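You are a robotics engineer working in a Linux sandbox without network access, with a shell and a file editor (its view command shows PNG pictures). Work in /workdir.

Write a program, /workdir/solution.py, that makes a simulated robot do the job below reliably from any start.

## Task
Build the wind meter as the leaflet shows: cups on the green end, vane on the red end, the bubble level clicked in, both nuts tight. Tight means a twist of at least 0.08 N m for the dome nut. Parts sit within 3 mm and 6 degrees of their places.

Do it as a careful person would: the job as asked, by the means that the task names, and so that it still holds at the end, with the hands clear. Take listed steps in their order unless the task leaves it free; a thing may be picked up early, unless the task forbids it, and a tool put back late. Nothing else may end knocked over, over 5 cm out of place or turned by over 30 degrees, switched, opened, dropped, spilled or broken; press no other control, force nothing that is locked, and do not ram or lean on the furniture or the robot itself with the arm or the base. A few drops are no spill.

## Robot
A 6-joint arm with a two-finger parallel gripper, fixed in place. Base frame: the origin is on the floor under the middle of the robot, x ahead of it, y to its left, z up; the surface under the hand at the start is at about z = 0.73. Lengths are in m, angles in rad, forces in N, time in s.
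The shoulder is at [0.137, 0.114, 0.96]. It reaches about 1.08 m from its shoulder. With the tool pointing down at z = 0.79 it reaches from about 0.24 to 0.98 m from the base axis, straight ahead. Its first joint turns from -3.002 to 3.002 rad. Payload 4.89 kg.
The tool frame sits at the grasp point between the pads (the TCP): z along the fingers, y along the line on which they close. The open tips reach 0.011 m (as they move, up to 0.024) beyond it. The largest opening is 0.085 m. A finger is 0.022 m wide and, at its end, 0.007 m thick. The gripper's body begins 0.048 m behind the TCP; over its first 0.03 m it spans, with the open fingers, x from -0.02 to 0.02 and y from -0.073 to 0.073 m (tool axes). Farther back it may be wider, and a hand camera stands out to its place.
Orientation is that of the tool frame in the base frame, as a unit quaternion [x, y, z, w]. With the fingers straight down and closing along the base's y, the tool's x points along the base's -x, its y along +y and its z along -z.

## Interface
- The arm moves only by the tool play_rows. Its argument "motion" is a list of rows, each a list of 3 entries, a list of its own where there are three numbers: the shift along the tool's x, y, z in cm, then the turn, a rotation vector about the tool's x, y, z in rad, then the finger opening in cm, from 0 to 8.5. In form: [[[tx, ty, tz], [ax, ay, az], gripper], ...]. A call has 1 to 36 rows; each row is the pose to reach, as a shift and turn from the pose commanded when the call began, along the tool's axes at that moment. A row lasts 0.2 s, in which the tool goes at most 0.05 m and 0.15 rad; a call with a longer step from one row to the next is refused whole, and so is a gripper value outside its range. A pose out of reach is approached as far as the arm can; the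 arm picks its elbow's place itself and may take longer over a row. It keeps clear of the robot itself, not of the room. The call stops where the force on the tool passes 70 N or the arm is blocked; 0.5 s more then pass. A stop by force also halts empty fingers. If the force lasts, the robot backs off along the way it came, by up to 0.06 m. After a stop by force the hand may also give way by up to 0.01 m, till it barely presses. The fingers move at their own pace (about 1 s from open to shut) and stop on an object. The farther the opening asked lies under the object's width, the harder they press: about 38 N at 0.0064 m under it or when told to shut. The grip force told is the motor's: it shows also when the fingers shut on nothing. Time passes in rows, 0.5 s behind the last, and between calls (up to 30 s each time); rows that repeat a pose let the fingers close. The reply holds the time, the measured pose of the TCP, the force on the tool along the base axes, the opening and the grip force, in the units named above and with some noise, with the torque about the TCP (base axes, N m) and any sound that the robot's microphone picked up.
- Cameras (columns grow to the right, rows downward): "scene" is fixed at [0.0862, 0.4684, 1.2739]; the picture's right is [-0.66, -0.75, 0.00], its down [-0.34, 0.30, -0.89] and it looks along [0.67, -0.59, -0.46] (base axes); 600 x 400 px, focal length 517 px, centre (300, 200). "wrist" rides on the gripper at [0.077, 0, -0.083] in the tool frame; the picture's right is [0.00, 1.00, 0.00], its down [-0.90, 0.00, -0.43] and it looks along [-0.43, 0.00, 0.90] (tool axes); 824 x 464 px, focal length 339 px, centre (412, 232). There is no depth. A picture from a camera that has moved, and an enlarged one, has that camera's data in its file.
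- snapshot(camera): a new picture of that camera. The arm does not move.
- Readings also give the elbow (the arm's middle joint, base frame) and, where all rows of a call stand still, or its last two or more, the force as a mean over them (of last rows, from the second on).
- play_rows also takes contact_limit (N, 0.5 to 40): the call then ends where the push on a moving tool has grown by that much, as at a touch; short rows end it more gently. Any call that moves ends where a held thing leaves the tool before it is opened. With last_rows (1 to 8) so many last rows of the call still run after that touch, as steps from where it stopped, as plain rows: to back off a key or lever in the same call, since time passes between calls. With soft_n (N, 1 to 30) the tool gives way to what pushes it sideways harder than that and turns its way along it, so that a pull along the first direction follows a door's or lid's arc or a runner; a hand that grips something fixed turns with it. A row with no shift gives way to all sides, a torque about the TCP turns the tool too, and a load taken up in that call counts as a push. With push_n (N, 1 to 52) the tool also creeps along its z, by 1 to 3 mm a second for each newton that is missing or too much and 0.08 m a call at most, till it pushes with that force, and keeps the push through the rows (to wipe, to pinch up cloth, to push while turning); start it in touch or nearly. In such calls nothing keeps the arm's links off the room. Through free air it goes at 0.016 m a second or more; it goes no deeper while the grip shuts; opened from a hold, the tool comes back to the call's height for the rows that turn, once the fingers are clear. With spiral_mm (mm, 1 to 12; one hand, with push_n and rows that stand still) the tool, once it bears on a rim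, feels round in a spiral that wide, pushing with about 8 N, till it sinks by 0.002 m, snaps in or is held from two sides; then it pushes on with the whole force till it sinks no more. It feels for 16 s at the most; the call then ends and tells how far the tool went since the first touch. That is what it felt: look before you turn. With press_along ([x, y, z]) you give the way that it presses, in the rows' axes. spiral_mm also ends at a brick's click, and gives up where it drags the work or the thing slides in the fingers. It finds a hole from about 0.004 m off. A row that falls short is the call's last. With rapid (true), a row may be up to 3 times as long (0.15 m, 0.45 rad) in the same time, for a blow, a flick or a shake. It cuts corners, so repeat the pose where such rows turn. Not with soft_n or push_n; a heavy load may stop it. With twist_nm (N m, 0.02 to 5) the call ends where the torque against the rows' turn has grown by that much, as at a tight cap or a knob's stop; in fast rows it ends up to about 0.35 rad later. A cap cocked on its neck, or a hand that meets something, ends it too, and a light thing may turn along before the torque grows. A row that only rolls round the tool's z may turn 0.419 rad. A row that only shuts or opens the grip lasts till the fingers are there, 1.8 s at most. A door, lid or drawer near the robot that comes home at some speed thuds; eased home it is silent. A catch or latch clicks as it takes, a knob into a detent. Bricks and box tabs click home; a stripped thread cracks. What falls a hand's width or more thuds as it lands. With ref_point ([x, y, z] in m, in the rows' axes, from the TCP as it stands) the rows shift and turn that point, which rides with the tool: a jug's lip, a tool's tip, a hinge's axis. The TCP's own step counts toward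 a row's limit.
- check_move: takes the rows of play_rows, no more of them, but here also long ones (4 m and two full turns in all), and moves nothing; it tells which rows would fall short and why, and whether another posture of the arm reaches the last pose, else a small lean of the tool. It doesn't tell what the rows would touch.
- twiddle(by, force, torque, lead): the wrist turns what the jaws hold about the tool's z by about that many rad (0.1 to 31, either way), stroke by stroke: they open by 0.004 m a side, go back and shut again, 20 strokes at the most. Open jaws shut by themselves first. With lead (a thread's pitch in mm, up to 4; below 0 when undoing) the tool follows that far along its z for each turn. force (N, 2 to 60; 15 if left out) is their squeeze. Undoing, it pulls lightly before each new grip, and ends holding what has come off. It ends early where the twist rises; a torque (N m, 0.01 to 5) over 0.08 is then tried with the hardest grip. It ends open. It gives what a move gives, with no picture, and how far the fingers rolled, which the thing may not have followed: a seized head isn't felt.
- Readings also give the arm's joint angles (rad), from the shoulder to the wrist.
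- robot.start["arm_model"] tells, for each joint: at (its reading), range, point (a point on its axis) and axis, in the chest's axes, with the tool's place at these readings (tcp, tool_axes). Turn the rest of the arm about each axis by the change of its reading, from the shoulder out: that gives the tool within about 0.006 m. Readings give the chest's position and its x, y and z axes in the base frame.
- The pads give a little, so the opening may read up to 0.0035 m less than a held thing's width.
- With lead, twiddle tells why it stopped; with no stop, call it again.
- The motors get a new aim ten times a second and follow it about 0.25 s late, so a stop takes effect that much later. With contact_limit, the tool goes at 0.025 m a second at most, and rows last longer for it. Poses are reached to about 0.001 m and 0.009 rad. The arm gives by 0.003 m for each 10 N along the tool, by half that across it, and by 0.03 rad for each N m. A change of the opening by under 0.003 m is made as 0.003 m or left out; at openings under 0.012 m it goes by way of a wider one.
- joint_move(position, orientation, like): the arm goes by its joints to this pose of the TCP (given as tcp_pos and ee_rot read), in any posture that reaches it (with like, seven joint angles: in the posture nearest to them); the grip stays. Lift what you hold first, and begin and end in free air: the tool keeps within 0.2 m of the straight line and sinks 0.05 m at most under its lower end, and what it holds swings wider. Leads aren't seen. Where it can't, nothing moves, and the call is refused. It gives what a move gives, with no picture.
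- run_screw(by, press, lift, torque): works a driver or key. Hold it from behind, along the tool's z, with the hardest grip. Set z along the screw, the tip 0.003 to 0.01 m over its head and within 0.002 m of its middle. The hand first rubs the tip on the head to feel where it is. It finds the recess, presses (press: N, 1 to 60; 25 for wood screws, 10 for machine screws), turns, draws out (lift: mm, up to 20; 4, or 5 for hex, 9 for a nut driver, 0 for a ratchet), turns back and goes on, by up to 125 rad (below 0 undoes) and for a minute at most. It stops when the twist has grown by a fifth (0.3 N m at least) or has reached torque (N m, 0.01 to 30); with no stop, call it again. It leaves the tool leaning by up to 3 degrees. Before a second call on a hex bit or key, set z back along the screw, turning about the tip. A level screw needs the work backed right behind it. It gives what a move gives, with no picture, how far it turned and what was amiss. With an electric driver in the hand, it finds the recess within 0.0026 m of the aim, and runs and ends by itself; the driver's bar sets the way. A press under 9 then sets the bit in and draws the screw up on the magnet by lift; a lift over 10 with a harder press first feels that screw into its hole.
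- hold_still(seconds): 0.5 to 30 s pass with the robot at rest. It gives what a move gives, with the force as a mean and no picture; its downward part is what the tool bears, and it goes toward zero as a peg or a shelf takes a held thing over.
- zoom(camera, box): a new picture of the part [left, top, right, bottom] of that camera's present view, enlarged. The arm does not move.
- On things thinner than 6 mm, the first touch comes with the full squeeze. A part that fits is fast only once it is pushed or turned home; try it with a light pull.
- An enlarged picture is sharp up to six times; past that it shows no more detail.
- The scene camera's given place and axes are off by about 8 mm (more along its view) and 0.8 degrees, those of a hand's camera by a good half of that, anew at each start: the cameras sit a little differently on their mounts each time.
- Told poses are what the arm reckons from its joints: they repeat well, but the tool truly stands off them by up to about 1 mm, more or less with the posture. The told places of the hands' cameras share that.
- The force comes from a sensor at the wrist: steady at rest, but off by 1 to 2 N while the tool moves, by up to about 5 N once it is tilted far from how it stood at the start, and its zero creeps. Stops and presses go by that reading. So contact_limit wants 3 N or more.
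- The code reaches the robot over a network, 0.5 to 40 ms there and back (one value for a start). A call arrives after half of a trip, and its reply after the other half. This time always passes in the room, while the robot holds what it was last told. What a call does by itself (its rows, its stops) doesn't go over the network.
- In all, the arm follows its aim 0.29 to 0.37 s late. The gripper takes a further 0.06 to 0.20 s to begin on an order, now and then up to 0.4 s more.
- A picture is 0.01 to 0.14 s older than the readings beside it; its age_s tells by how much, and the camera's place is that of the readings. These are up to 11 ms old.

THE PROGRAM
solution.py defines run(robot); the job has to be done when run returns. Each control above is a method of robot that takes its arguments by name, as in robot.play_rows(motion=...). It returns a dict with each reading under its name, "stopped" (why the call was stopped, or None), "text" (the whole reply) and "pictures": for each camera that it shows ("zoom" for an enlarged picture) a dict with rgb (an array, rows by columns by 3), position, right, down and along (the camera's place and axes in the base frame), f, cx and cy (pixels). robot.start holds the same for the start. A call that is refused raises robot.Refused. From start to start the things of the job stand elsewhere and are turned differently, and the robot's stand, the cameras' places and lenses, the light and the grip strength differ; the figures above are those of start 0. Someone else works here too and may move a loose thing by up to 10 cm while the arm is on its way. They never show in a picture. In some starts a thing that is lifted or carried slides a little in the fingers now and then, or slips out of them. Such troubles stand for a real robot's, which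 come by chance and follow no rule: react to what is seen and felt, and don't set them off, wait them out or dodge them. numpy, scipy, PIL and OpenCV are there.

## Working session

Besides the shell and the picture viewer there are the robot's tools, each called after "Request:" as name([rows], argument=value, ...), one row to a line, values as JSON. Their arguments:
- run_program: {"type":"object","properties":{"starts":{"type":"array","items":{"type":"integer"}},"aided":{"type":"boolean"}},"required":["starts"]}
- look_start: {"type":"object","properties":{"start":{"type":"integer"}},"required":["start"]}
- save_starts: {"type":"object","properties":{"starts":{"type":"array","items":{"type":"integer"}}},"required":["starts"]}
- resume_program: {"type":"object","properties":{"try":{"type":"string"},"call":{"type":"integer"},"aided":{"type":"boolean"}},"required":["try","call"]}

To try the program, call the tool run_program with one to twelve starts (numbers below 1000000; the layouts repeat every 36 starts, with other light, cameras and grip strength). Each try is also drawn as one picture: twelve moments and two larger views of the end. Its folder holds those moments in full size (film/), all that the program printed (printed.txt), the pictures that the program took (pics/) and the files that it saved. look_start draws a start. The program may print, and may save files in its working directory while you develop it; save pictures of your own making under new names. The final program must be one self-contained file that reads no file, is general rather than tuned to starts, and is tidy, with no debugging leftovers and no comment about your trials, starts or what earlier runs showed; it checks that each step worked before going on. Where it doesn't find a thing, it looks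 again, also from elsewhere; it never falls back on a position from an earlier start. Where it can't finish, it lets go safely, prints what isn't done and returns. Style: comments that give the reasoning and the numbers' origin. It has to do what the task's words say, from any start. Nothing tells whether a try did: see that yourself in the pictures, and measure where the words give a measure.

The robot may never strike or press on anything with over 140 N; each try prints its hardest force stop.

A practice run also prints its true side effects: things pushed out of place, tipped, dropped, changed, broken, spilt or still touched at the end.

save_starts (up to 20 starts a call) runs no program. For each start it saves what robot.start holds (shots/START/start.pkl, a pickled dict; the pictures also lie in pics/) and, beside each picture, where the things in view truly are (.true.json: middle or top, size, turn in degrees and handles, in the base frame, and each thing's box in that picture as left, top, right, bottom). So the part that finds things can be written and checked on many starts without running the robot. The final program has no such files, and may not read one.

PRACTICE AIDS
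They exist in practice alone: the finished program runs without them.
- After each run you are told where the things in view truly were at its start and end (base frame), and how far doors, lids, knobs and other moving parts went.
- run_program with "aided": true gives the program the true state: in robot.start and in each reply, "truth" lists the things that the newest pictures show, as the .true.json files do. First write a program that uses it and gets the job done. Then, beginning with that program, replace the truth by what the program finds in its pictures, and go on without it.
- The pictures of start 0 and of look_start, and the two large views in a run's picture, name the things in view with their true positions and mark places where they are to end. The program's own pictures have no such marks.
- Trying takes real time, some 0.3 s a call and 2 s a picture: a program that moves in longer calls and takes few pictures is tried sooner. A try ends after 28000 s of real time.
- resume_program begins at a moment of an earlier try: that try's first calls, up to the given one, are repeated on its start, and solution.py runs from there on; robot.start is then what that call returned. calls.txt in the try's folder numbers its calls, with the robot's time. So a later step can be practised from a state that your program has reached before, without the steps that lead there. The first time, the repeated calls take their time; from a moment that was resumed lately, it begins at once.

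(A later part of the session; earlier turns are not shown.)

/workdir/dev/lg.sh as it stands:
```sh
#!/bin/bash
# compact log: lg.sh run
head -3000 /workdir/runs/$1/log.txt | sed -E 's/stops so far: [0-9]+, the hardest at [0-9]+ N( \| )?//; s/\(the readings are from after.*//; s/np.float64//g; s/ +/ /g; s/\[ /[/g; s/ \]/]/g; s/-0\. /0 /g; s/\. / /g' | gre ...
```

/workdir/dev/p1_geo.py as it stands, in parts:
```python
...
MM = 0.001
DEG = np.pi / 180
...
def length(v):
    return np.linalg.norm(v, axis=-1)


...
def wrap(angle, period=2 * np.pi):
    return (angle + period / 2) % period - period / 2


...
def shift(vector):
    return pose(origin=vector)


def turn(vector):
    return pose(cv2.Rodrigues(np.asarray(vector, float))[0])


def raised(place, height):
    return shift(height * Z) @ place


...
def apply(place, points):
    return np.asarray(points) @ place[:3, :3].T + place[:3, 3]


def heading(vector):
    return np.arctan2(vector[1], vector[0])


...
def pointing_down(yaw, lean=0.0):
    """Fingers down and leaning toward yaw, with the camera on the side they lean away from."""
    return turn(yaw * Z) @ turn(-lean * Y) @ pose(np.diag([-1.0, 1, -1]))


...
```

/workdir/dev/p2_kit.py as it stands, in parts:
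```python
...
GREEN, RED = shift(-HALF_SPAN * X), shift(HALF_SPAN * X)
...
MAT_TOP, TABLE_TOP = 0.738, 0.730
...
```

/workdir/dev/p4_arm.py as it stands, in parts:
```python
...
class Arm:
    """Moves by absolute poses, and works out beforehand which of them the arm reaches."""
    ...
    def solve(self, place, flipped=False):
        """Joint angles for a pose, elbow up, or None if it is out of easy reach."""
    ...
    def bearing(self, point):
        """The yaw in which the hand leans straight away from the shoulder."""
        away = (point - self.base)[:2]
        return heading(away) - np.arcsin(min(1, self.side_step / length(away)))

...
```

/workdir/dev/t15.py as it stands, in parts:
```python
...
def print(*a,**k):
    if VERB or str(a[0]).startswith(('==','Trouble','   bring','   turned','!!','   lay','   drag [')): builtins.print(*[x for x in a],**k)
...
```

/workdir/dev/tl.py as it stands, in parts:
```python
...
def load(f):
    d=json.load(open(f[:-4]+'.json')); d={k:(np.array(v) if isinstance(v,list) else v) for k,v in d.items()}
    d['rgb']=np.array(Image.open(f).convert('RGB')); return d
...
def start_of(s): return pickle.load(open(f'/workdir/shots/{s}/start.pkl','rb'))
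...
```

View /workdir/pics/leaf.png

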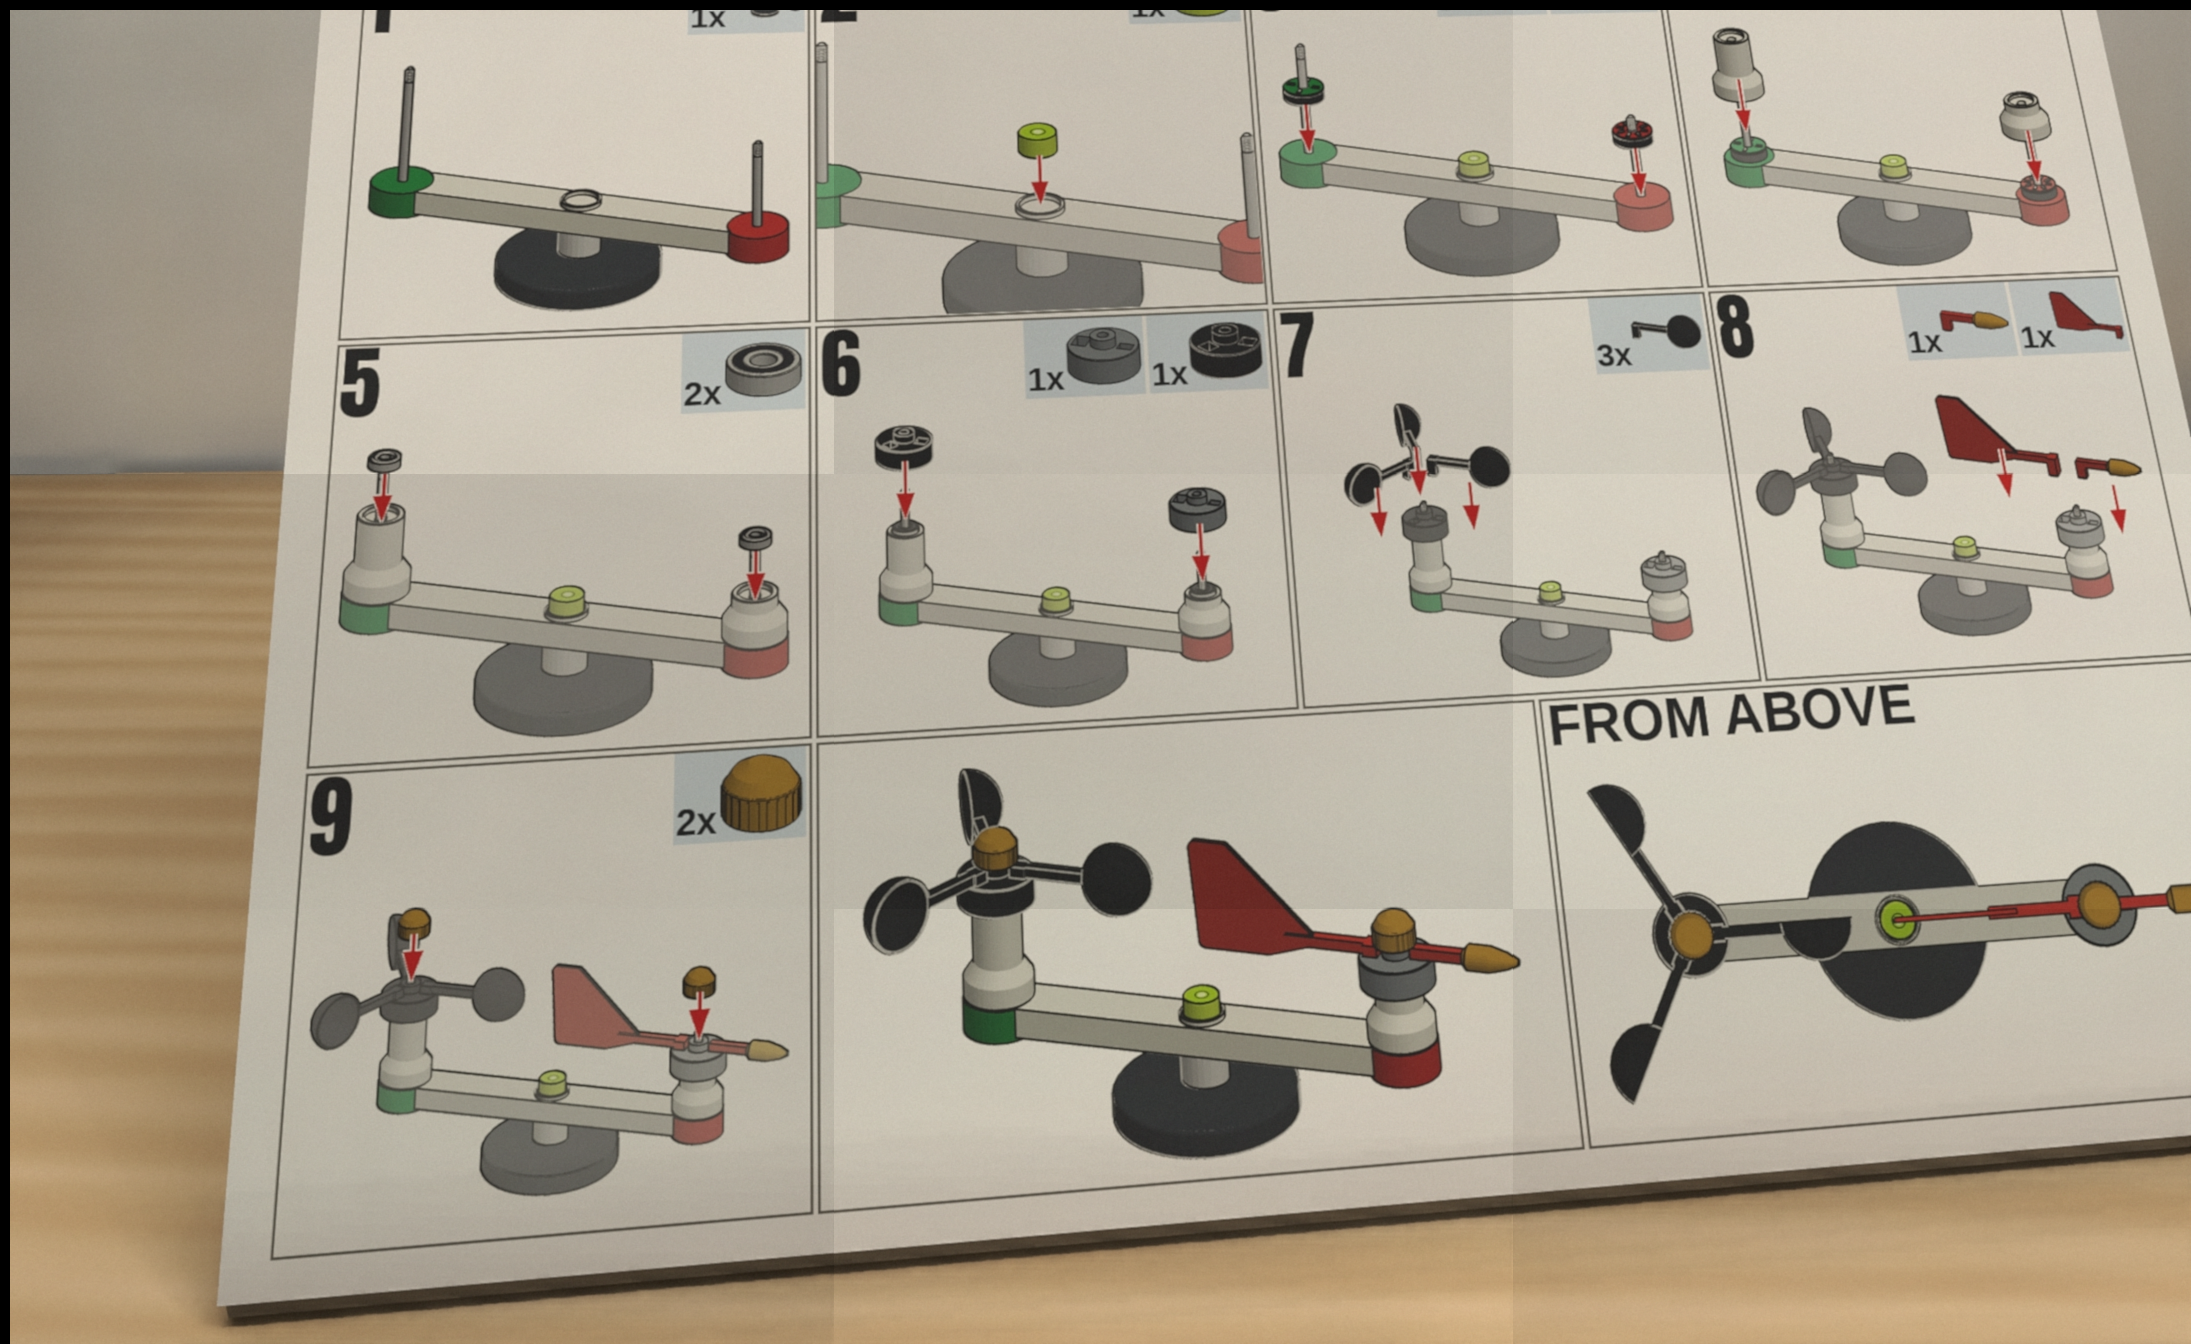

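View /workdir/start0/pics/000_scene.png

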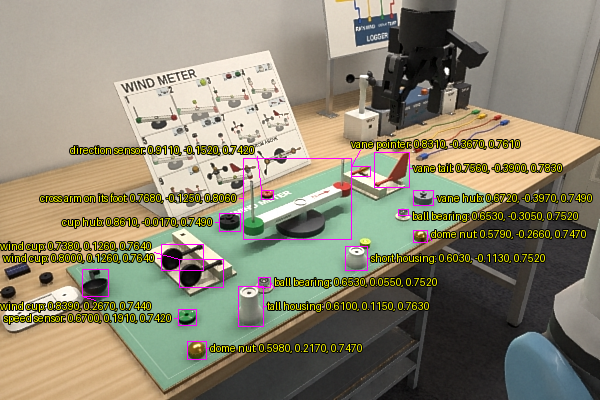

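```bash
cd /workdir/dev; ./lg.sh 022_start6 150 | awk '/## 7 /,0' | head -120
```

```text
## 7 press the green end's bearing on call 178 t 376.9 wall 452
 seen ball bearing 0.91 [281.1 572 748.8 44.7 0 -0.] moved [-0.6 0.5 -0.2 0 0 -0.]
 grip 5.8 [0 0 24.2 -165 0 -180.] 14
 took 18.5 [0.1 -0.12 0.16] [0.2 0.3 -0.2 0.1 0.1 0.1]
 gripped 0.91 [0 0.1 0 0 0 0.]
 tip 0.98 [408.3 607.3 874.2] moved [-0.01 0.04 0.01]
 in hand 0.96 [0 0 0 0 -0.1 -0.] 0.96 [0 0 0 0 -0.3 -0.] 18.5
 [194 play_rows] stopped in row 7: CONTACT
 push 0.5 [-0.46 -0.83 4.28] [0.04 -0.35] 0.0185
 push -0.0 [-0.98 -0.85 8.83] [0.04 -0.15] 0.0185
 bearing 0.9 [0 0 35.7 0 0 0.]
 [206 play_rows] stopped in row 7: CONTACT
 tips touch 36.1 0.0092
 push 36.0 [-0.9 -1.09 5.51] [-0.09 -0.01] 0.0092
 push 35.7 [-1.52 -1.01 9.41] [-0.09 0.39] 0.0092
 push 35.1 [-2.8 0.46 12.88] [0.21 0.39] 0.0092
 push 33.4 [-3.35 1.13 14.7] [0.61 0.49] 0.0092
 push 30.5 [-2.84 2.54 14.4] [0.61 0.09] 0.0092
 push 27.7 [-3.73 1.64 14.14] [0.71 0.29] 0.0092
 push 25.9 [-3.84 1.35 14.81] [0.81 0.69] 0.0092
 push 23.2 [-3.28 2.27 15.29] [0.81 0.29] 0.0095
 push 20.7 [-3.05 2.91 14.97] [0.91 0.29] 0.0095
 push 17.8 [-3.05 2.72 14.42] [0.81 0.19] 0.0095
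 push 15.2 [-3.04 2.59 14.29] [0.81 0.09] 0.0095
 push 13.5 [-3.46 1.82 14.47] [1.01 0.39] 0.0092
 push 10.5 [-3.05 2.86 14.53] [1.01 0.19] 0.0095
 push 7.9 [-2.65 2.61 13.83] [1.11 0.09] 0.0095
 push 5.4 [-2.85 3.02 14.57] [1.21 0.19] 0.0095
 push 3.3 [-2.82 3.06 14.86] [1.11 0.19] 0.0095
 push 2.8 [-4.02 3.45 18.72] [0.91 0.49] 0.01
 push 2.3 [-6.66 3.86 22.99] [0.71 1.09] 0.0107
 push -0.6 [-7.61 5.43 23.63] [1.71 0.59] 0.012
 push -0.7 [-8.13 6.58 26.85] [1.91 0.59] 0.012
 push -0.9 [-9.63 7.17 30.7] [2.01 0.89] 0.012
 [229 play_rows] stopped in row 5: the held thing left the tool; the commanded pose is now the measured one
 tip 0.91 [409.8 607.9 874.2] moved [1.54 0.66 0.01]
## 8 press the red end's bearing on call 232 t 453.2 wall 566
 seen ball bearing 0.92 [535.7 317.4 748.4 44.7 0 0.] moved [-0.2 -0.5 -0.6 0 0 0.]
 grip 5.9 [0 0 24.2 150 0 -180.] 16
 took 18.7 [0.04 0.02 0.] [-0.2 -0.7 0.5 0.1 0 -0.1]
 gripped 0.91 [-0.2 -0.8 0 0 0 -0.]
 tip 0.98 [569.5 442.4 851.6] moved [-1.44 -2.47 0.04]
 in hand 0.96 [0 0 0 0 -0.1 -0.] 0.96 [0 0 -0.1 0 -0.4 -0.] 18.7
 [249 play_rows] stopped in row 7: CONTACT
 push 0.8 [-1.29 -0.63 5.39] [0.1 -0.03] 0.0187
 push 0.4 [-1.2 -1.08 9.2] [0.5 -0.03] 0.0187
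 push -0.4 [0.48 -1.88 12.3] [0.8 0.17] 0.0187
 bearing 0.91 [0.1 0.1 36.7 0 0 0.]
 [262 play_rows] stopped in row 6: CONTACT
 tips touch 36.9 0.01
 push 36.8 [-0.27 -0.74 4.4] [-0.21 0.34] 0.01
 push 36.5 [-0.65 -1.6 9.88] [0.29 0.34] 0.01
 push 35.8 [0.94 -2.53 13.38] [0.79 0.34] 0.01
 push 35.2 [2.22 -4.39 16.68] [1.29 0.64] 0.0107
 push 31.7 [3.32 -3.4 16.83] [0.69 1.04] 0.0107
 push 31.1 [3.92 -4.62 18.21] [1.69 0.54] 0.0112
 push 30.1 [5.96 -6.22 21.85] [2.49 0.54] 0.0115
 push 29.6 [7.71 -7.84 25.18] [2.49 0.54] 0.012
 push 28.3 [8.32 -9.61 27.42] [2.09 1.04] 0.012
 push 26.3 [9.28 -11.22 29.37] [2.39 0.74] 0.0125
 push 26.0 [10.78 -13.09 32.35] [2.59 0.84] 0.0127
 push 25.0 [12.83 -15.29 35.64] [3.09 0.64] 0.0132
 push 23.8 [14.41 -17.44 38.23] [3.89 0.34] 0.014
 push 23.2 [16.56 -18.47 40.77] [3.89 0.24] 0.0145
 push 22.1 [17.64 -21.59 43.25] [5.19 0.24] 0.0147
 push 21.2 [19.46 -23.16 46.03] [5.29 0.54] 0.0152
 push 20.4 [21.81 -24.34 48.72] [5.49 0.54] 0.0155
 push 19.3 [24.1 -25.12 50.35] [6.09 0.14] 0.016
 [282 play_rows] stopped in row 3: the force on the tool passed its limit at 74 N 
 push 20.8 [26.6 -28.77 53.39] [6.89 1.44] 0.004
 tip 0.99 [568.7 446.9 851.6] moved [-0.8 4.59 0.03]
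Trouble: the ball bearing is not home
 again 9 of 9 []
 bearing 0.88 [1.6 -1.6 31.3 0 0 -0.]
 [306 play_rows] stopped in row 9: CONTACT
 tips touch 32.0 0.0105
 push 31.9 [-1.07 -0.27 4.44] [-0.7 -0.27] 0.0105
 push 31.2 [-0.95 -1.02 9.29] [-0.1 -0.07] 0.0105
 push 30.9 [0.13 -3.81 13.52] [0.7 0.23] 0.0105
 push 29.4 [2.44 -3.86 16.95] [0.4 0.73] 0.0132
 push 29.5 [3.44 -5.14 18.84] [0.9 1.03] 0.0115
 push 28.9 [5.4 -6.77 22.57] [1.6 0.93] 0.012
 push 28.2 [7.41 -8.79 25.72] [2 0.53] 0.0125
 push 28.0 [9.27 -11.8 30.39] [2 1.03] 0.0127
 push 27.6 [11.01 -13.16 34.07] [2.3 1.13] 0.0132
 push 26.6 [13.33 -14.98 37.96] [3.3 0.53] 0.0127
 push 26.4 [14.97 -17.57 41.65] [3.1 1.03] 0.0135
 push 25.7 [17.05 -19.39 44.57] [3.4 1.23] 0.014
 push 24.7 [19.02 -21.81 47.56] [4.2 1.53] 0.0145
 push 23.9 [21.41 -22.71 49.96] [4.7 0.83] 0.0147
 push 23.0 [23.01 -24.97 52.33] [5.3 1.13] 0.0152
 push 21.6 [25.83 -26.63 54.83] [5.8 0.83] 0.016
 [324 play_rows] stopped in row 3: the force on the tool passed its limit at 70 N 
 push 24.1 [27.32 -28.85 57.53] [6.8 1.73] 0.01
 tip 0.99 [567.7 448.9 851.6] moved [0.79 0.42 0.02]
Trouble: the ball bearing is not home
 again 9 of 9 [('wind cup', (0.35))]
 bearing 0.88 [0.1 -0.1 31.5 0 0 0.]
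 [348 play_rows] stopped in row 9: CONTACT
 tips touch 31.5 0.0105
 push 31.4 [-0.93 -0.84 4.07] [-0.09 0.12] 0.0105
 push 31.1 [-1.39 -1.78 9.62] [0.31 0.12] 0.0105
 push 30.8 [0.88 -2.78 13.82] [0.61 0.22] 0.0107
 push 28.6 [2.43 -3.06 15.25] [-0.19 0.42] 0.0107
 push 27.8 [3.43 -3.96 16.61] [0.71 0.22] 0.0112
 push 27.1 [4.89 -6.14 19.54] [1.71 0.32] 0.0115
 push 26.6 [6.87 -8.4 23.71] [1.91 0.22] 0.012
 push 26.1 [9.05 -9.86 27.3] [2.21 -0.38] 0.0125
 push 25.9 [11 -12.83 31.91] [2.01 0.02] 0.0132
 push 24.8 [12.94 -14.75 35.01] [2.81 0.02] 0.0135
 push 24.6 [14.02 -16.64 37.51] [2.81 0.42] 0.014
 push 23.7 [16.92 -19.22 41.76] [3.31 0.42] 0.0147
 push 22.6 [18.47 -20 43.87] [3.61 0.02] 0.0152
 push 21.6 [20.65 -23.22 46.9] [4.41 0.02] 0.0155
 push 20.7 [22.75 -24.82 49.59] [4.51 0.02] 0.0165
 [365 play_rows] stopped in row 3: the force on the tool passed its limit at 72 N 
 push 23.4 [25.35 -27.16 52.75] [5.41 1.02] 0.0035
 tip 0.99 [567.1 451.7 851.7] moved [-0.63 2.85 0.04]
Trouble: the ball bearing is not home
 again 9 of 9 [('dome nut', (0.44))]
```

```bash
cd /workdir/dev; cat base.py; cat t15.py | head -80; ls ../shots; ls ../shots/0 ../shots/0/pics; python - <<'E'
import json
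d=json.load(open('/workdir/shots/0/pics/000_scene.true.json'))
print(str(d)[:900])
E
```

```text
import numpy as np, cv2, time
from scipy.spatial.transform import Rotation as Rot
np.set_printoptions(precision=4, suppress=True, linewidth=200)
CAM_T=np.array([0.077,0,-0.083])
def unit(v): v=np.array(v,float); return v/np.linalg.norm(v)
def down(yaw=0., tilt=0.):
    """tool z down, camera on the side opposite to heading yaw; tilt>0 points the fingers along the heading"""
    R0=np.array([[-1,0,0],[0,1,0],[0,0,-1.]])
    return Rot.from_euler('z',yaw).as_matrix()@Rot.from_euler('y',-tilt).as_matrix()@R0
class Arm:
    def __init__(s,robot):
        s.r=robot; s.take(robot.start); s.grip=min(8.5,s.width*100)
    def take(s,r):
        s.last=r
        s.p=np.array(r['tcp_pos'],float); s.R=Rot.from_quat(r['ee_rot']).as_matrix()
        s.F=np.array(r['ft_force']); s.width=r['grip_width']
        return r
    def rows(s,p,R,grip,step=0.04,astep=0.12):
        d=s.R.T@(np.array(p)-s.p); a=Rot.from_matrix(s.R.T@R).as_rotvec()
        n=max(1,int(np.ceil(max(np.linalg.norm(d)/step,np.linalg.norm(a)/astep))))
        return [[list(map(float,d*100*k/n)),list(map(float,a*k/n)),float(grip)] for k in range(1,n+1)]
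    def go(s,p,R=None,grip=None,step=0.04,astep=0.12,hold=0,**kw):
        if R is None: R=s.R
        if grip is not None: s.grip=grip
        while True:
            rows=s.rows(p,R,s.grip,step,astep)
            if len(rows)+hold<=36:
                return s.take(s.r.play_rows(motion=rows+[rows[-1]]*hold,**kw))
            r=s.take(s.r.play_rows(motion=rows[:30],**kw))
            if r['stopped']: return r
    def truth(s):
        return s.last.get('truth')
def proj(pic,P):
    d=np.asarray(P,float)-pic['position']; z=d@pic['along']
    return np.stack([pic['cx']+pic['f']*(d@pic['right'])/z,pic['cy']+pic['f']*(d@pic['down'])/z],-1)
def view(a,P,dist,yaw=0,elev=0.,off=0.,half=0.04,grip=None):
    """camera at dist from P, the ray elev from vertical; off: ray angle from tool z"""
    R=down(yaw,elev-off)
    ray=down(yaw,elev)[:,2]
    a.go(np.array(P)-dist*ray-R@CAM_T,R,hold=2,grip=grip)
    return shot(a,P,half)
def shot(a,P,half):
    Rc=a.R@np.array([[0,1,0],[-.9027,0,-.4302],[-.4302,0,.9027]]).T
    d=Rc.T@(np.array(P)-a.p-a.R@CAM_T)
    u,v=412+339*d[0]/d[2],232+339*d[1]/d[2]; h=max(39,339*half/d[2]); w=h*824/464
    h=min(h,231);w=min(w,411)
    u=np.clip(u,w,824-w);v=np.clip(v,h,464-h)
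    return a.r.zoom(camera='wrist',box=[int(u-w),int(v-h),int(u+w),int(v+h)])['pictures']['zoom']
def rotv(v):
    return cv2.Rodrigues(np.asarray(v,float))[0]
class Kin:
    def __init__(s,start):
        m=start['arm_model']; A=np.array(start['chest axes'],float).T; o=np.array(start['chest position'])
        s.idx=[i for i,a in enumerate(m['axis']) if np.any(a)]
        s.at=np.array(m['at'])[s.idx]; s.lim=np.array(m['range'])[s.idx]
        s.pt=np.array(m['point'])[s.idx]+o; s.ax=np.array([unit(m['axis'][i]) for i in s.idx])
        s.tcp=np.array(m['tcp'])+o; s.R=np.array(m['tool_axes']).T
    def fk(s,q):
        R=np.eye(3);t=np.zeros(3);P=[];A=[]
        for k in range(6):
            P.append(R@s.pt[k]+t);A.append(R@s.ax[k])
            Q=rotv(s.ax[k]*(q[k]-s.at[k])); t=t+R@(s.pt[k]-Q@s.pt[k]); R=R@Q
        return R@s.tcp+t,R@s.R,np.array(P),np.array(A)
    def ik(s,p,R,q):
        q=np.array(q,float)
        for _ in range(40):
            t,Q,P,A=s.fk(q)
            e=np.r_[p-t,0.3*cv2.Rodrigues(R@Q.T)[0].ravel()]
            if np.linalg.norm(e)<1e-4: return q
            J=np.r_[np.cross(A,t-P).T,0.3*A.T]
            d=np.linalg.solve(J.T@J+1e-5*np.eye(6),J.T@e)
            q=np.clip(q+d*min(1,0.5/np.abs(d).max()),s.lim[:,0]+.1,s.lim[:,1]-.1)
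        return None
def backproj(pic,u,v,z):
    d=pic['along']+np.asarray((u-pic['cx'])/pic['f'])[...,None]*pic['right']+np.asarray((v-pic['cy'])/pic['f'])[...,None]*pic['down']
    return pic['position']+d*((z-pic['position'][2])/d[...,2])[...,None]
def mat_from_scene(pic):
    im=cv2.GaussianBlur(pic['rgb'],(0,0),1).astype(float)+4
    g=(im[...,1]/im[...,0]>1.08)&(im[...,1]/im[...,2]>1.04)&(im[...,1]>45)
    n,lab,st,_=cv2.connectedComponentsWithStats(cv2.morphologyEx(g.astype(np.uint8),cv2.MORPH_OPEN,np.ones((3,3))))
    k=1+np.argmax(st[1:,4]); v,u=np.nonzero(lab==k)
    P=backproj(pic,u,v,0.738)[:,:2]
    (c,wh,ang)=cv2.minAreaRect((P*1000).astype(np.float32))
    c=np.array(c)/1000; ang=np.radians(ang)+(np.pi/2 if wh[0]>wh[1] else 0)
    if np.cos(ang)*c[0]+np.sin(ang)*c[1]<0: ang-=np.pi
    return c,(ang+np.pi)%(2*np.pi)-np.pi,np.sort(wh)/1000
"""offline smoke test of the planning: perfect robot, stubbed vision"""
exec(open('/workdir/dev/tl.py').read())
import re,traceback,builtins
VERB='-v' in sys.argv
def print(*a,**k):
    if VERB or str(a[0]).startswith(('==','Trouble','   bring','   turned','!!','   lay','   drag [')): builtins.print(*[x for x in a],**k)
def tile(*a,**k): pass
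def dump_held(*a): pass
def locate(views,shape,place,*a,**k): return place,.9
def fit(views,shape,place,*a,**k): return place,.9
search=fit
def rate_places(views,shape,places,*a,**k):
    r=np.zeros(len(places)); r[len(places)//2 if shape is not NUT else 7]=1; return r
class Fake:
    class Refused(Exception): pass
    def __init__(s,n):
        s.start=start_of(n); s.P=pose(Rotation.from_quat(s.start['ee_rot']).as_matrix(),s.start['tcp_pos']); s.flip=False; s.w=.085; s.cmd=.085; s.n=0; s.t=0; s.pics=0
        s.mount=inverse(s.P)@told_camera(s.start['pictures']['wrist']); s.j=np.array(s.start['joint angles']); s.tw=0
    def reply(s,**k):
        s.n+=1
        return dict(dict(tcp_pos=s.P[:3,3].copy(),ee_rot=Rotation.from_matrix(s.P[:3,:3]).as_quat(),ft_force=[0,0,0],grip_width=s.w,text='snap',stopped=None),**{'joint angles':s.j},**k)
    def setp(s,P):
        s.P=P; j=s.arm.solve(P,s.flip)
        if j is None: print('!! out of reach',show(P),s.flip)
        else:
            if np.abs(j-s.j[s.arm.real]).max()>1 and not s.jump: print('!! joint jump',j,s.j[s.arm.real])
            s.j=s.j.copy(); s.j[s.arm.real]=j
        s.jump=False
    jump=False
    def play_rows(s,motion,**k):
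        P0=s.P; last=SAME; assert len(motion)<=36
        for t,a,g in motion:
            M=pose(turn(a)[:3,:3],np.array(t)/100); d=inverse(last)@M; last=M
            assert length(d[:3,3])<=.05 and length(turn_vector(d))<=.15,show(d); assert 0<=g<=8.5
            s.setp(P0@M); s.t+=.2
        g/=100; s.t+=.6
        if abs(g-s.cmd)>1e-6:
            s.w=max(g+.007,.006)-(.001 if g==0 else 0) if g<s.cmd and length(last[:3,3])<1e-6 else g; s.cmd=g
        return s.reply()
    def zoom(s,camera,box):
        C=s.P@s.mount; s.pics+=1; s.n+=1
        return dict(pictures=dict(zoom=dict(rgb=np.zeros((20,30,3),np.uint8),position=C[:3,3],right=C[:3,0],down=C[:3,1],along=C[:3,2],f=339,cx=15,cy=10)))
    def joint_move(s,position,orientation,like):
        s.flip=like[s.arm.real[4]]<0; s.jump=True; s.setp(pose(Rotation.from_quat(orientation).as_matrix(),position)); return s.reply()
    def twiddle(s,**k):
        s.tw+=1; s.w=s.cmd=.032; return s.reply(**{'fingers rolled':19,'stopped':None if s.tw%2 else 'twist'})
for n in [int(a) for a in sys.argv[1:] if a[0]!='-']:
    rb=Fake(n); job=Job(rb); rb.arm=job.arm; cor,job.mat,things=pickle.load(open(f'/tmp/k{n}.pkl','rb'))
    job.things=[Thing(SH[a],b) for a,b in things]
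    job.things += [Thing(BEARING_STAND, raised(t.place, -ORIGIN_HEIGHT[BEARING])) for t in job.all(BEARING)]
    for t in job.things:
        if t.shape in PEGGED and job.holders(t): t.place=shift([*t.place[:2,3],.7645])@turn(heading(t.place[:3,0])*Z)
    for end in job.ends: end.tip = apply(job.cross_arm.place @ end.offset, end.top * Z)
    job.survey_again=lambda s=0: job.overview(s)
    def drag(part,job=job):
        Hands.drag_clear(job,part); part.place=shift((job.arm.place[:3,3]-apply(part.place,BOWL))*(1,1,0))@part.place
    job.drag_clear=drag
    job.overview(); t0=time.time(); print('==',n,[round(np.degrees(np.arctan2(t.place[2,1],t.place[2,2]))) for t in job.all(CUP)])
    try:
        for st in job.steps()[1:]:
            t1=time.time(); job.attempt(*st[1:]); print('#',st[0],rb.n,round(rb.t),round(time.time()-t1,1))
            if time.time()-t1>15: print('!! slow',st[0],round(time.time()-t1))
        job.withdraw()
    except Exception: print('!!',st[0],traceback.format_exc()[-700:])
    print('== calls',rb.n,'pics',rb.pics,'t',round(rb.t),'cpu',round(time.time()-t0))
0
1
10
11
12
13
14
15
16
17
2
3
4
5
6
7
8
9
../shots/0:
pics
start.pkl

../shots/0/pics:
000_scene.json
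000_scene.png
000_scene.true.json
000_wrist.json
000_wrist.png
000_wrist.true.json
{'time_s': 0.0, 'things': [{'name': 'cross arm on its foot', 'centre': [0.768, -0.125, 0.806], 'size': [0.269, 0.1, 0.136], 'yaw': -90.0, 'tilt': 0, 'foot_top_z': [0.738, 0.874], 'box': [243, 158, 351, 239]}, {'name': 'speed sensor', 'centre': [0.67, 0.191, 0.742], 'size': [0.027, 0.027, 0.009], 'yaw': 94.0, 'tilt': 0, 'foot_top_z': [0.738, 0.747], 'box': [178, 309, 196, 325]}, {'name': 'tall housing', 'centre': [0.61, 0.115, 0.763], 'size': [0.038, 0.038, 0.05], 'yaw': 170.0, 'tilt': 0, 'foot_top_z': [0.738, 0.788], 'box': [238, 286, 263, 326]}, {'name': 'ball bearing', 'centre': [0.653, 0.055, 0.752], 'size': [0.019, 0.018, 0.006], 'yaw': -90.0, 'tilt': 0, 'foot_top_z': [0.749, 0.755], 'box': [258, 277, 270, 287]}, {'name': 'cup hub', 'centre': [0.861, -0.017, 0.749], 'size': [0.042, 0.042, 0.022], 'yaw': 176.0, 'tilt': 0, 'foot_top_z': [0.738, 0.76], 'box': [219, 213, 240, 231]}, {'na
```

```bash
cd /workdir/dev; cat tl.py; ls /tmp/k*.pkl; cat > t18.py <<'E'
exec(open('/workdir/dev/tl.py').read())
import json
class R:
    def __init__(s,n): s.start=start_of(n)
for n in range(18):
    arm=Arm(R(n)); d=json.load(open(f'/workdir/shots/{n}/pics/000_scene.true.json'))
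    c=[t for t in d['things'] if t['name'].startswith('cross')][0]
    P=shift([*c['centre'][:2],MAT_TOP])@turn(c['yaw']*DEG*Z)
    out=[]
    for off,top in ((GREEN,135.6),(RED,113.6)):
        tip=apply(P@off,top*MM*Z); inward=heading(P[:3,3]-tip)
        res=[]
        for dl in (0,15,-15,30,-30):
            best=-99
            for a in range(-10,31,2):
                ok=False
                for fl in (0,1):
                    h=shift(tip+12*MM*Z)@pointing_down(inward+dl*DEG+fl*np.pi,a*DEG*(1-2*fl))@shift([0,0,-23*MM])
                    if arm.solve(h) is not None and arm.solve(raised(h,-45*MM)) is not None: ok=True
                if ok: best=a
            res.append(best)
        out.append((round(length((tip-arm.base)[:2]),3),round(np.degrees(wrap(inward-arm.bearing(tip)))),res))
    print(n,out)
E
python t18.py
```

```text
import glob,json,pickle,time,sys,os
from PIL import Image
for f in sorted(glob.glob("/workdir/dev/p[1-8]*.py")): exec(compile(open(f).read(),f,'exec'))
np.set_printoptions(precision=4, suppress=True, linewidth=200)
def load(f):
    d=json.load(open(f[:-4]+'.json')); d={k:(np.array(v) if isinstance(v,list) else v) for k,v in d.items()}
    d['rgb']=np.array(Image.open(f).convert('RGB')); return d
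COR0=shift(np.array([-2.9213,-0.7908,-0.7435])*MM)@turn(np.array([-13.6588,3.9999,10.2507])*MM)
def zooms(run): return sorted(glob.glob(f'/workdir/runs/{run}/pics/*zoom.png'))
def draw(v,items,crop=True,size=400,gamma=.7):
    im=(255*(v.rgb/255.)**gamma).astype(np.uint8).copy(); allp=[]
    for sh,T in items:
        uv=v.project(apply(T,v.outline(sh,T,900)[0])); allp.append(uv)
    uv=np.concatenate(allp)
    if len(uv)==0: return np.zeros((size,size,3),np.uint8)
    lo,hi=uv.min(0),uv.max(0); c=(lo+hi)/2; h=(hi-lo).max()/2*1.12+5; k=size/2/h
    M=np.array([[-k,0,size/2+k*c[0]],[0,-k,size/2+k*c[1]]]); im=cv2.warpAffine(im,M,(size,size),flags=cv2.INTER_CUBIC)
    for p in uv@M[:,:2].T+M[:,2]:
        x,y=np.round(p).astype(int)
        if 0<=x<size-1 and 0<=y<size-1: im[y:y+1+(size>380),x:x+1+(size>380)]=(255,0,255)
    return im
def sheet(rows,f='/workdir/pics/m.png'):
    R=[np.hstack([np.pad(i,((0,max(j.shape[0] for j in r)-i.shape[0]),(0,4),(0,0))) for i in r]) for r in rows]
    Image.fromarray(np.vstack([np.pad(r,((0,4),(0,max(j.shape[1] for j in R)-r.shape[1]),(0,0))) for r in R])).save(f)
def grid(tiles,n,f='/workdir/pics/m.png'): sheet([tiles[i:i+n] for i in range(0,len(tiles),n)],f)
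def show(T): return np.r_[T[:3,3]*1e3,Rotation.from_matrix(T[:3,:3]).as_euler('ZYX',degrees=True)].round(2)
def sharp(vs,sh,T,sig=.2*MM):
    s=[]
    for v in vs:
        P,W=v.outline(sh,T,700)
        if len(P)<8: continue
        px=v.pixel_size(T[:3,3]); _,_,off,st=v.steps_across(apply(T,P),W@T[:3,:3].T,8)
        s.append((st**2/(st**2+FAINT**2)*np.exp(-.5*(off/max(.8,sig/px))**2)).max(1).mean())
    return np.mean(s)
def tune(make,dims,sets,sl,steps=(.5,.25,.12)):
    dims=dict(dims); Ts=[T for vs,T in sets]
    def ev(d,refit):
        sh=make(**d); tot=0; out=[]
        for (vs,_),T in zip(sets,Ts):
            if refit: T,_=fit(vs,sh,T,sl,reach=.6*MM)
            out.append(T); tot+=sharp(vs,sh,T)
        return tot/len(sets),out
    for st in steps:
        best,Ts=ev(dims,True)
        for k in dims:
            for sg in (1,-1):
                while True:
                    d=dict(dims);d[k]+=sg*st; s,t=ev(d,REFIT)
                    if s>best+1e-4: best,dims,Ts=s,d,t
                    else: break
    print(make(**dims).name,round(best,3),{k:round(v,2) for k,v in dims.items()},[show(T) for T in Ts][:2]); return dims,Ts
REFIT=True
at=lambda x,y,z=.738,a=0: shift([x,y,z])@turn(a*DEG*Z)
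class R_: pass
def start_of(s): return pickle.load(open(f'/workdir/shots/{s}/start.pkl','rb'))
def truth(s):
    out={}
    for c in ('scene','wrist'):
        for t in json.load(open(f'/workdir/shots/{s}/pics/000_{c}.true.json'))['things']: out[(t['name'],tuple(t['centre']))]=t
    return list(out.values())
def mount_of(s):
    st=start_of(s); return inverse(pose(Rotation.from_quat(st['ee_rot']).as_matrix(),st['tcp_pos']))@told_camera(st['pictures']['wrist'])
def view_of(f,s,cor=SAME,op=.085): d=load(f); return View(d,cor,told_camera(d)@inverse(mount_of(s%36 if not os.path.exists(f'/workdir/shots/{s}') else s)),op)
def overview(s): return [view_of(f,s) for f in zooms(f'007_start{s}')[:6]]
SS=(1,3,4,5,6,7,8,9,12,16)
SH={v.name:v for v in list(globals().values()) if isinstance(v,Shape)}
def over(v,items,scale=1):
    im=v.rgb.copy()
    for sh,T in items:
        for x,y in v.project(apply(T,v.outline(sh,T,900)[0])).round().astype(int):
            if 0<=x<im.shape[1] and 0<=y<im.shape[0]: im[y,x]=(255,0,255)
    return cv2.resize(im[::-1,::-1],None,fx=scale,fy=scale,interpolation=cv2.INTER_AREA)
def cor_of(run,s):
    """recompute the calibration of a run from its pictures"""
    import re
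    l=[x for x in open(f'/workdir/runs/{run}/log.txt') if x.strip().startswith('calibration [')][0]
    a=np.array(re.findall(r'-?\d+\.?\d*',l),float)
    return shift(a[:3]*MM)@pose(Rotation.from_euler('ZYX',a[3:6],degrees=True).as_matrix())

/tmp/k1.pkl
/tmp/k12.pkl
/tmp/k16.pkl
/tmp/k3.pkl
/tmp/k4.pkl
/tmp/k5.pkl
/tmp/k6.pkl
/tmp/k7.pkl
/tmp/k8.pkl
/tmp/k9.pkl
0 [(np.float64(0.708), -78, [30, 30, 30, 30, 30]), (np.float64(0.747), 119, [30, 30, 30, 30, 30])]
1 [(np.float64(0.763), -87, [30, 30, 30, 30, 30]), (np.float64(0.771), 110, [30, 30, 30, 30, 30])]
2 [(np.float64(0.659), -82, [30, 30, 30, 30, 30]), (np.float64(0.685), 117, [30, 30, 30, 30, 30])]
3 [(np.float64(0.791), -53, [30, 30, 30, 30, 30]), (np.float64(0.92), 138, [-6, -4, -8, -4, -99])]
4 [(np.float64(0.722), -90, [30, 30, 30, 30, 30]), (np.float64(0.714), 108, [30, 30, 30, 30, 30])]
5 [(np.float64(0.756), -75, [30, 30, 30, 30, 30]), (np.float64(0.807), 121, [30, 30, 30, 24, 30])]
6 [(np.float64(0.7), -94, [30, 30, 30, 30, 30]), (np.float64(0.677), 105, [30, 30, 30, 30, 30])]
7 [(np.float64(0.759), -83, [30, 30, 30, 30, 30]), (np.float64(0.782), 114, [30, 30, 30, 30, 30])]
8 [(np.float64(0.795), -93, [30, 30, 30, 30, 30]), (np.float64(0.776), 104, [30, 30, 30, 30, 30])]
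9 [(np.float64(0.688), -70, [30, 30, 30, 30, 30]), (np.float64(0.756), 126, [30, 30, 30, 30, 30])]
10 [(np.float64(0.813), -87, [30, 30, 30, 30, 28]), (np.float64(0.82), 109, [30, 30, 30, 24, 30])]
11 [(np.float64(0.708), -78, [30, 30, 30, 30, 30]), (np.float64(0.748), 119, [30, 30, 30, 30, 30])]
12 [(np.float64(0.921), 141, [-8, -6, -10, -6, -99]), (np.float64(0.785), -51, [30, 30, 30, 30, 30])]
13 [(np.float64(0.664), -86, [30, 30, 30, 30, 30]), (np.float64(0.673), 114, [30, 30, 30, 30, 30])]
14 [(np.float64(0.763), -87, [30, 30, 30, 30, 30]), (np.float64(0.771), 110, [30, 30, 30, 30, 30])]
15 [(np.float64(0.704), 106, [30, 30, 30, 30, 30]), (np.float64(0.723), -93, [30, 30, 30, 30, 30])]
16 [(np.float64(0.709), -82, [30, 30, 30, 30, 30]), (np.float64(0.733), 116, [30, 30, 30, 30, 30])]
17 [(np.float64(0.685), -39, [30, 30, 30, 30, 30]), (np.float64(0.85), 151, [12, 10, 16, 10, 26])]
```

```bash
cd /workdir/dev; for r in 022_start0 022_start3 022_start8 022_start6; do echo == $r; ./lg.sh $r 130 | grep -E '^##|lowered|Trouble' | awk '/^## 11/{exit} {print}' | grep -vE '^## (0|1|2|7|8) '; done
```

```text
== 022_start0
## 3 put the speed sensor on call 62 t 156.2 wall 247
 lowered [0.4 -0.1 0.4 0.1 -0.3 -0.1] [0.3 -0.4 0.8]
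## 4 put the direction sensor on call 82 t 194.5 wall 290
 lowered [0 0.2 0.9 -0.4 0.1 0.1] [0.3 -0.5 0.1]
## 5 put the tall housing on call 103 t 227.6 wall 320
 lowered [0.3 0.3 0.6 0 -0.2 0.2] [0.5 -0.3 0.3]
## 6 put the short housing on call 124 t 263.9 wall 352
 lowered [0.2 -0.5 1 0.1 -0.2 -0.2] [0.4 -0.6 0.2]
Trouble: there is no room to put the ball bearing in its place
Trouble: there is no room to put the ball bearing in its place
## 9 put the cup hub on call 294 t 564.4 wall 835
 lowered [0 0.3 20.7 0.1 0.2 -0.1] [1.2 0 -0.2]
 lowered [0.2 -0.1 20.8 0.1 0.2 -0.1] [0.8 0 -0.7]
 lowered [0.2 0.7 20.9 0.1 0.2 -0.1] [1.3 -0.7 -0.9]
 lowered [0.6 0.3 20.8 0.1 0.2 -0.1] [1.2 -1.9 -0.7]
 lowered [-0.4 0.5 20.8 0.1 0.2 -0.1] [1.1 -0.5 0.]
 lowered [0.8 -0.8 21 0.1 0.2 -0.1] [0.2 -1 -0.2]
 lowered [-0.7 0.8 20.9 0.1 0.2 -0.1] [1.4 0.1 0.]
 lowered [0.6 1.2 20.6 0.1 0.2 -0.1] [1.6 -1.5 0.3]
 lowered [-0.1 -0.7 20.7 0.1 0.2 -0.1] [0.7 -0.3 -0.3]
 lowered [0.6 -1.3 20.8 0.1 0.2 -0.1] [1.1 -0.7 0.2]
 lowered [0.6 2.2 20.8 0.1 0.2 -0.1] [0.8 -0.3 -0.4]
 lowered [1.9 0.8 20.9 0.1 0.2 -0.1] [0.9 -1 -0.2]
 lowered [0.5 0 20.8 0.2 -0.1 -0.1] [0.4 2.9 -0.2]
Trouble: the cup hub does not go into its place
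 lowered [0.2 0.1 20.6 0.2 -0.1 -0.1] [1 -1.2 0.]
 lowered [0.3 -1 -0.3 0.2 -0.1 0.] [0.5 -0.9 0.]
## 10 put the vane hub on call 360 t 688.4 wall 1035
 lowered [0 -0.1 20.8 0 -0.2 -0.1] [0.5 -0.5 0.3]
 lowered [0.3 0.8 21 0.1 -0.2 -0.1] [0.3 -0.7 -0.2]
 lowered [0.3 -0.4 21.1 0.1 -0.2 -0.1] [1.1 -0.8 -0.2]
 lowered [-0.1 0.1 21 0 -0.2 -0.1] [0.4 -0.5 -0.3]
 lowered [0.7 -0.6 21.1 0 -0.2 -0.1] [1 0.1 0.4]
 lowered [-0.2 0.6 21 0.1 -0.2 -0.1] [0.2 -1.4 0.]
 lowered [0.8 -0.7 20.9 0 -0.2 -0.1] [0.6 -0.2 -0.1]
 lowered [-0.2 -0.5 21 0 -0.2 -0.1] [0.9 -1 -0.4]
 lowered [0.8 0.3 21.1 0.1 -0.2 -0.1] [0.2 -0.9 -0.4]
 lowered [0.4 1.8 21 0 -0.1 -0.2] [-0.4 -0.6 -0.6]
 lowered [0.3 -1.3 21.3 0.1 -0.2 -0.1] [1.6 -1.3 0.3]
 lowered [-0.1 -0.8 21.3 0 -0.3 -0.1] [-0.8 -3.3 0.2]
 lowered [1.4 0.1 21.1 0 -0.1 -0.] [-0.1 0.2 -0.2]
Trouble: the vane hub does not go into its place
Trouble: the part slipped out of the fingers
 lowered [0.4 -0.4 20.5 0.2 0 0.1] [0.7 -0.9 -1.]
 lowered [0.2 0.6 21.2 0.2 0 0.1] [0.5 -0.7 -0.1]
 lowered [0.3 -0.3 21.5 0.2 0 0.1] [0.8 -0.5 0.2]
 lowered [-0.4 0.3 21.3 0.2 0 0.1] [0.5 -1 0.]
 lowered [1 0.3 21.2 0.2 0 0.1] [0.7 0 -0.2]
 lowered [-0.3 0.9 21.3 0.2 0 0.1] [0.3 -1.1 -0.8]
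 lowered [0.7 -0.3 21.5 0.2 0 -0.1] [1.8 -0.1 -0.2]
 lowered [-0.2 -0.7 21.3 0.2 0 0.1] [1.1 -0.4 0.1]
 lowered [1.1 0.9 21.3 0.2 0 0.1] [0.2 -0.5 -0.1]
 lowered [0.4 2 21.4 0.2 0 -0.1] [0.3 -1.5 0.]
 lowered [0.5 -1.1 21.3 0.2 0 0.2] [1.4 -1.5 -0.1]
 lowered [0 -0.6 21.4 0.2 -0.3 -0.1] [-0.6 -3.2 0.2]
 lowered [1.3 0.2 21.5 0.2 -0.1 0.] [1.1 -0.3 0.5]
Trouble: the vane hub does not go into its place
 lowered [-0.3 -0.4 20.9 -0.1 0.2 -0.1] [1.2 -0.3 0.6]
 lowered [-0.2 0.7 21.1 -0.1 0.2 -0.1] [1.2 -1 0.4]
 lowered [0 -0.4 21.1 -0.1 0.2 -0.1] [1 -0.6 0.1]
 lowered [-0.8 0.4 21.2 -0.1 0.2 -0.1] [0.8 -0.6 0.1]
 lowered [0.7 0 20.9 -0.1 0.2 -0.1] [0.3 -0.4 0.5]
 lowered [-0.3 0.4 21.2 -0.1 0 -0.2] [0 -1.1 0.2]
 lowered [0.8 -0.1 20.9 -0.1 0.1 -0.1] [1.5 0.4 0.2]
 lowered [-0.1 -0.9 20.7 -0.1 0.1 -0.1] [1 -0.7 -0.8]
 lowered [1.1 0.4 20.8 -0.1 0.1 -0.2] [0.2 0.5 -0.7]
 lowered [0.3 1.4 21.2 -0.1 0.1 -0.2] [0.3 0 0.3]
 lowered [0.2 -1.6 21 -0.1 -0.1 0.1] [0.7 -1.5 -0.7]
 lowered [-0.2 -0.4 21 -0.1 -0.2 0.1] [-0.7 -3.3 0.4]
 lowered [1.3 0.1 21.2 -0.1 0 0.1] [1.3 -0.4 -0.2]
Trouble: the vane hub does not go into its place
 lowered [0 0.2 -0.2 -0.1 -0.1 -0.3] [0.9 -0.2 0.5]
== 022_start3
## 3 put the speed sensor on call 118 t 280.1 wall 377
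 lowered [0.3 0.2 75.1 0.1 -0.1 -0.] [0.5 -0.1 -0.6]
 lowered [0.1 0.9 75 0.1 -0.1 -0.] [0.3 0.3 -0.4]
 lowered [-0.4 -0.1 75.2 0.1 -0.1 -0.] [0.4 -0.3 -0.5]
 lowered [-0.6 0.4 75.2 0.1 -0.1 -0.] [-0.2 -0.6 -0.8]
 lowered [0.5 -0.4 75.2 0 -0.1 0.] [0.2 0.1 -0.5]
 lowered [-0.8 0.9 75 0.1 -0.1 -0.] [0 -0.2 -1.1]
 lowered [-0.5 -1 75 0 -0.1 0.] [0.9 0.2 -0.2]
 lowered [-1.2 -0.5 75 0.1 -0.1 -0.] [0.7 -1.5 -0.4]
 lowered [-0.2 0.2 75.2 0.1 -0.1 -0.] [-0.3 0.3 -0.7]
 lowered [-0.3 1.7 74.9 0.1 -0.1 -0.] [0 0.3 -0.8]
 lowered [-1.1 -1.8 74.8 0.1 -0.1 -0.] [0.9 -0.3 -0.3]
 lowered [-2.2 0.2 75 0.1 -0.1 -0.] [0.1 -0.4 -1.1]
 lowered [-0.8 -0.6 75 0.1 0.3 -0.1] [-0.6 2.1 -0.6]
Trouble: the speed sensor does not go into its place
 lowered [0 -0.1 0.6 0.1 -0.1 -0.] [-0.2 -0.3 -0.3]
## 4 put the direction sensor on call 183 t 411.4 wall 544
 lowered [-0.1 -0.5 1.2 0 -0.1 -0.2] [0.1 0.3 0.7]
## 5 put the tall housing on call 205 t 446.6 wall 572
 lowered [0.2 0.2 54.9 -0.4 0.1 0.3] [0.5 -0.2 0.4]
 lowered [0.2 0.1 1.3 -0.4 0.1 0.3] [0.1 -0.2 0.5]
## 6 put the short housing on call 230 t 489.2 wall 612
 lowered [-0.1 -0.2 1.2 -0.1 0 0.1] [0.1 -0.2 -0.1]
Trouble: the ball bearing is not home
## 9 put the cup hub on call 393 t 749.6 wall 1004
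 lowered [-0.1 0.3 21.8 -0.2 0 0.1] [-0.4 0.4 0.2]
 lowered [0.8 1.1 21.6 -0.2 0 0.1] [-0.7 0.4 -0.4]
 lowered [0.1 0.4 0.5 -0.2 0 0.1] [-0.1 0.7 -0.5]
## 10 put the vane hub on call 417 t 791.4 wall 1050
 lowered [-0.1 0.4 21.3 -0.2 0.2 -0.1] [-0.1 0.6 -0.7]
 lowered [0 0.8 21.4 -0.2 0.2 -0.1] [-0.6 0.6 -0.5]
 lowered [0 -0.2 0.4 -0.2 0.2 -0.1] [-0.1 0.7 -0.5]
== 022_start8
## 3 put the speed sensor on call 61 t 158.6 wall 245
 lowered [-0.2 0 84.7 -0.1 0 -0.1] [0.3 0.5 2.6]
 lowered [0.8 -1.3 0.5 -0.1 0 -0.1] [1 0.9 2.1]
## 4 put the direction sensor on call 83 t 197.7 wall 285
 lowered [0.5 0.3 0.7 0.2 0.1 0.1] [-0.1 0.7 1.1]
## 5 put the tall housing on call 103 t 229.6 wall 316
 lowered [0.6 0.5 1.3 -0.1 -0.2 0.4] [0.8 0.9 1.3]
## 6 put the short housing on call 124 t 264.8 wall 350
 lowered [0.3 -0.3 32.8 0.1 0 -0.1] [0.4 0.1 1.8]
 lowered [0.9 -0.4 32.8 0.1 0 -0.1] [0.7 0.5 0.6]
 lowered [-0.4 -0.3 0.8 0.1 -0.1 -0.1] [0.9 1.4 3.1]
Trouble: the ball bearing is not home
Trouble: the ball bearing is not home
## 9 put the cup hub on call 339 t 636.0 wall 912
 lowered [0.2 0.3 21.4 -0.1 0 0.] [0.2 0.6 0.7]
 lowered [0.9 0.2 21.2 -0.1 0 0.] [0.2 0.9 0.6]
 lowered [-0.2 0.2 16.7 -0.1 0 0.] [0.9 0.9 -0.5]
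 lowered [0 1 3 -0.1 0 0.] [0.3 0.7 1.3]
## 10 put the vane hub on call 366 t 677.5 wall 960
 lowered [0.2 0.8 17.1 -0.1 -0.1 0.2] [-0.1 0.4 0.4]
 lowered [0.2 0.8 -0.1 -0.1 -0.1 0.2] [0.4 1.1 1.6]
== 022_start6
Trouble: the fingers missed the bubble level
## 3 put the speed sensor on call 94 t 231.2 wall 323
 lowered [0.1 0.5 73.7 0 0.1 0.1] [-0.8 -0.3 2.7]
 lowered [-0.2 -0.4 -0.5 0 0.1 0.1] [-1 0 2.]
## 4 put the direction sensor on call 116 t 272.7 wall 368
 lowered [0.4 -0.3 1.1 0.2 0 -0.1] [-0.2 0.1 0.8]
## 5 put the tall housing on call 136 t 305.8 wall 395
 lowered [-0.3 0.4 0.4 0.1 -0.1 0.] [0.4 0.1 0.2]
## 6 put the short housing on call 157 t 343.4 wall 426
 lowered [0.3 0.4 1.1 0 -0.2 -0.2] [0.4 0.3 0.6]
Trouble: the ball bearing is not home
Trouble: the ball bearing is not home
Trouble: the ball bearing is not home
Trouble: the ball bearing is not home
Trouble: the ball bearing did not stay on its shaft
Trouble: the ball bearing is not where it was
```

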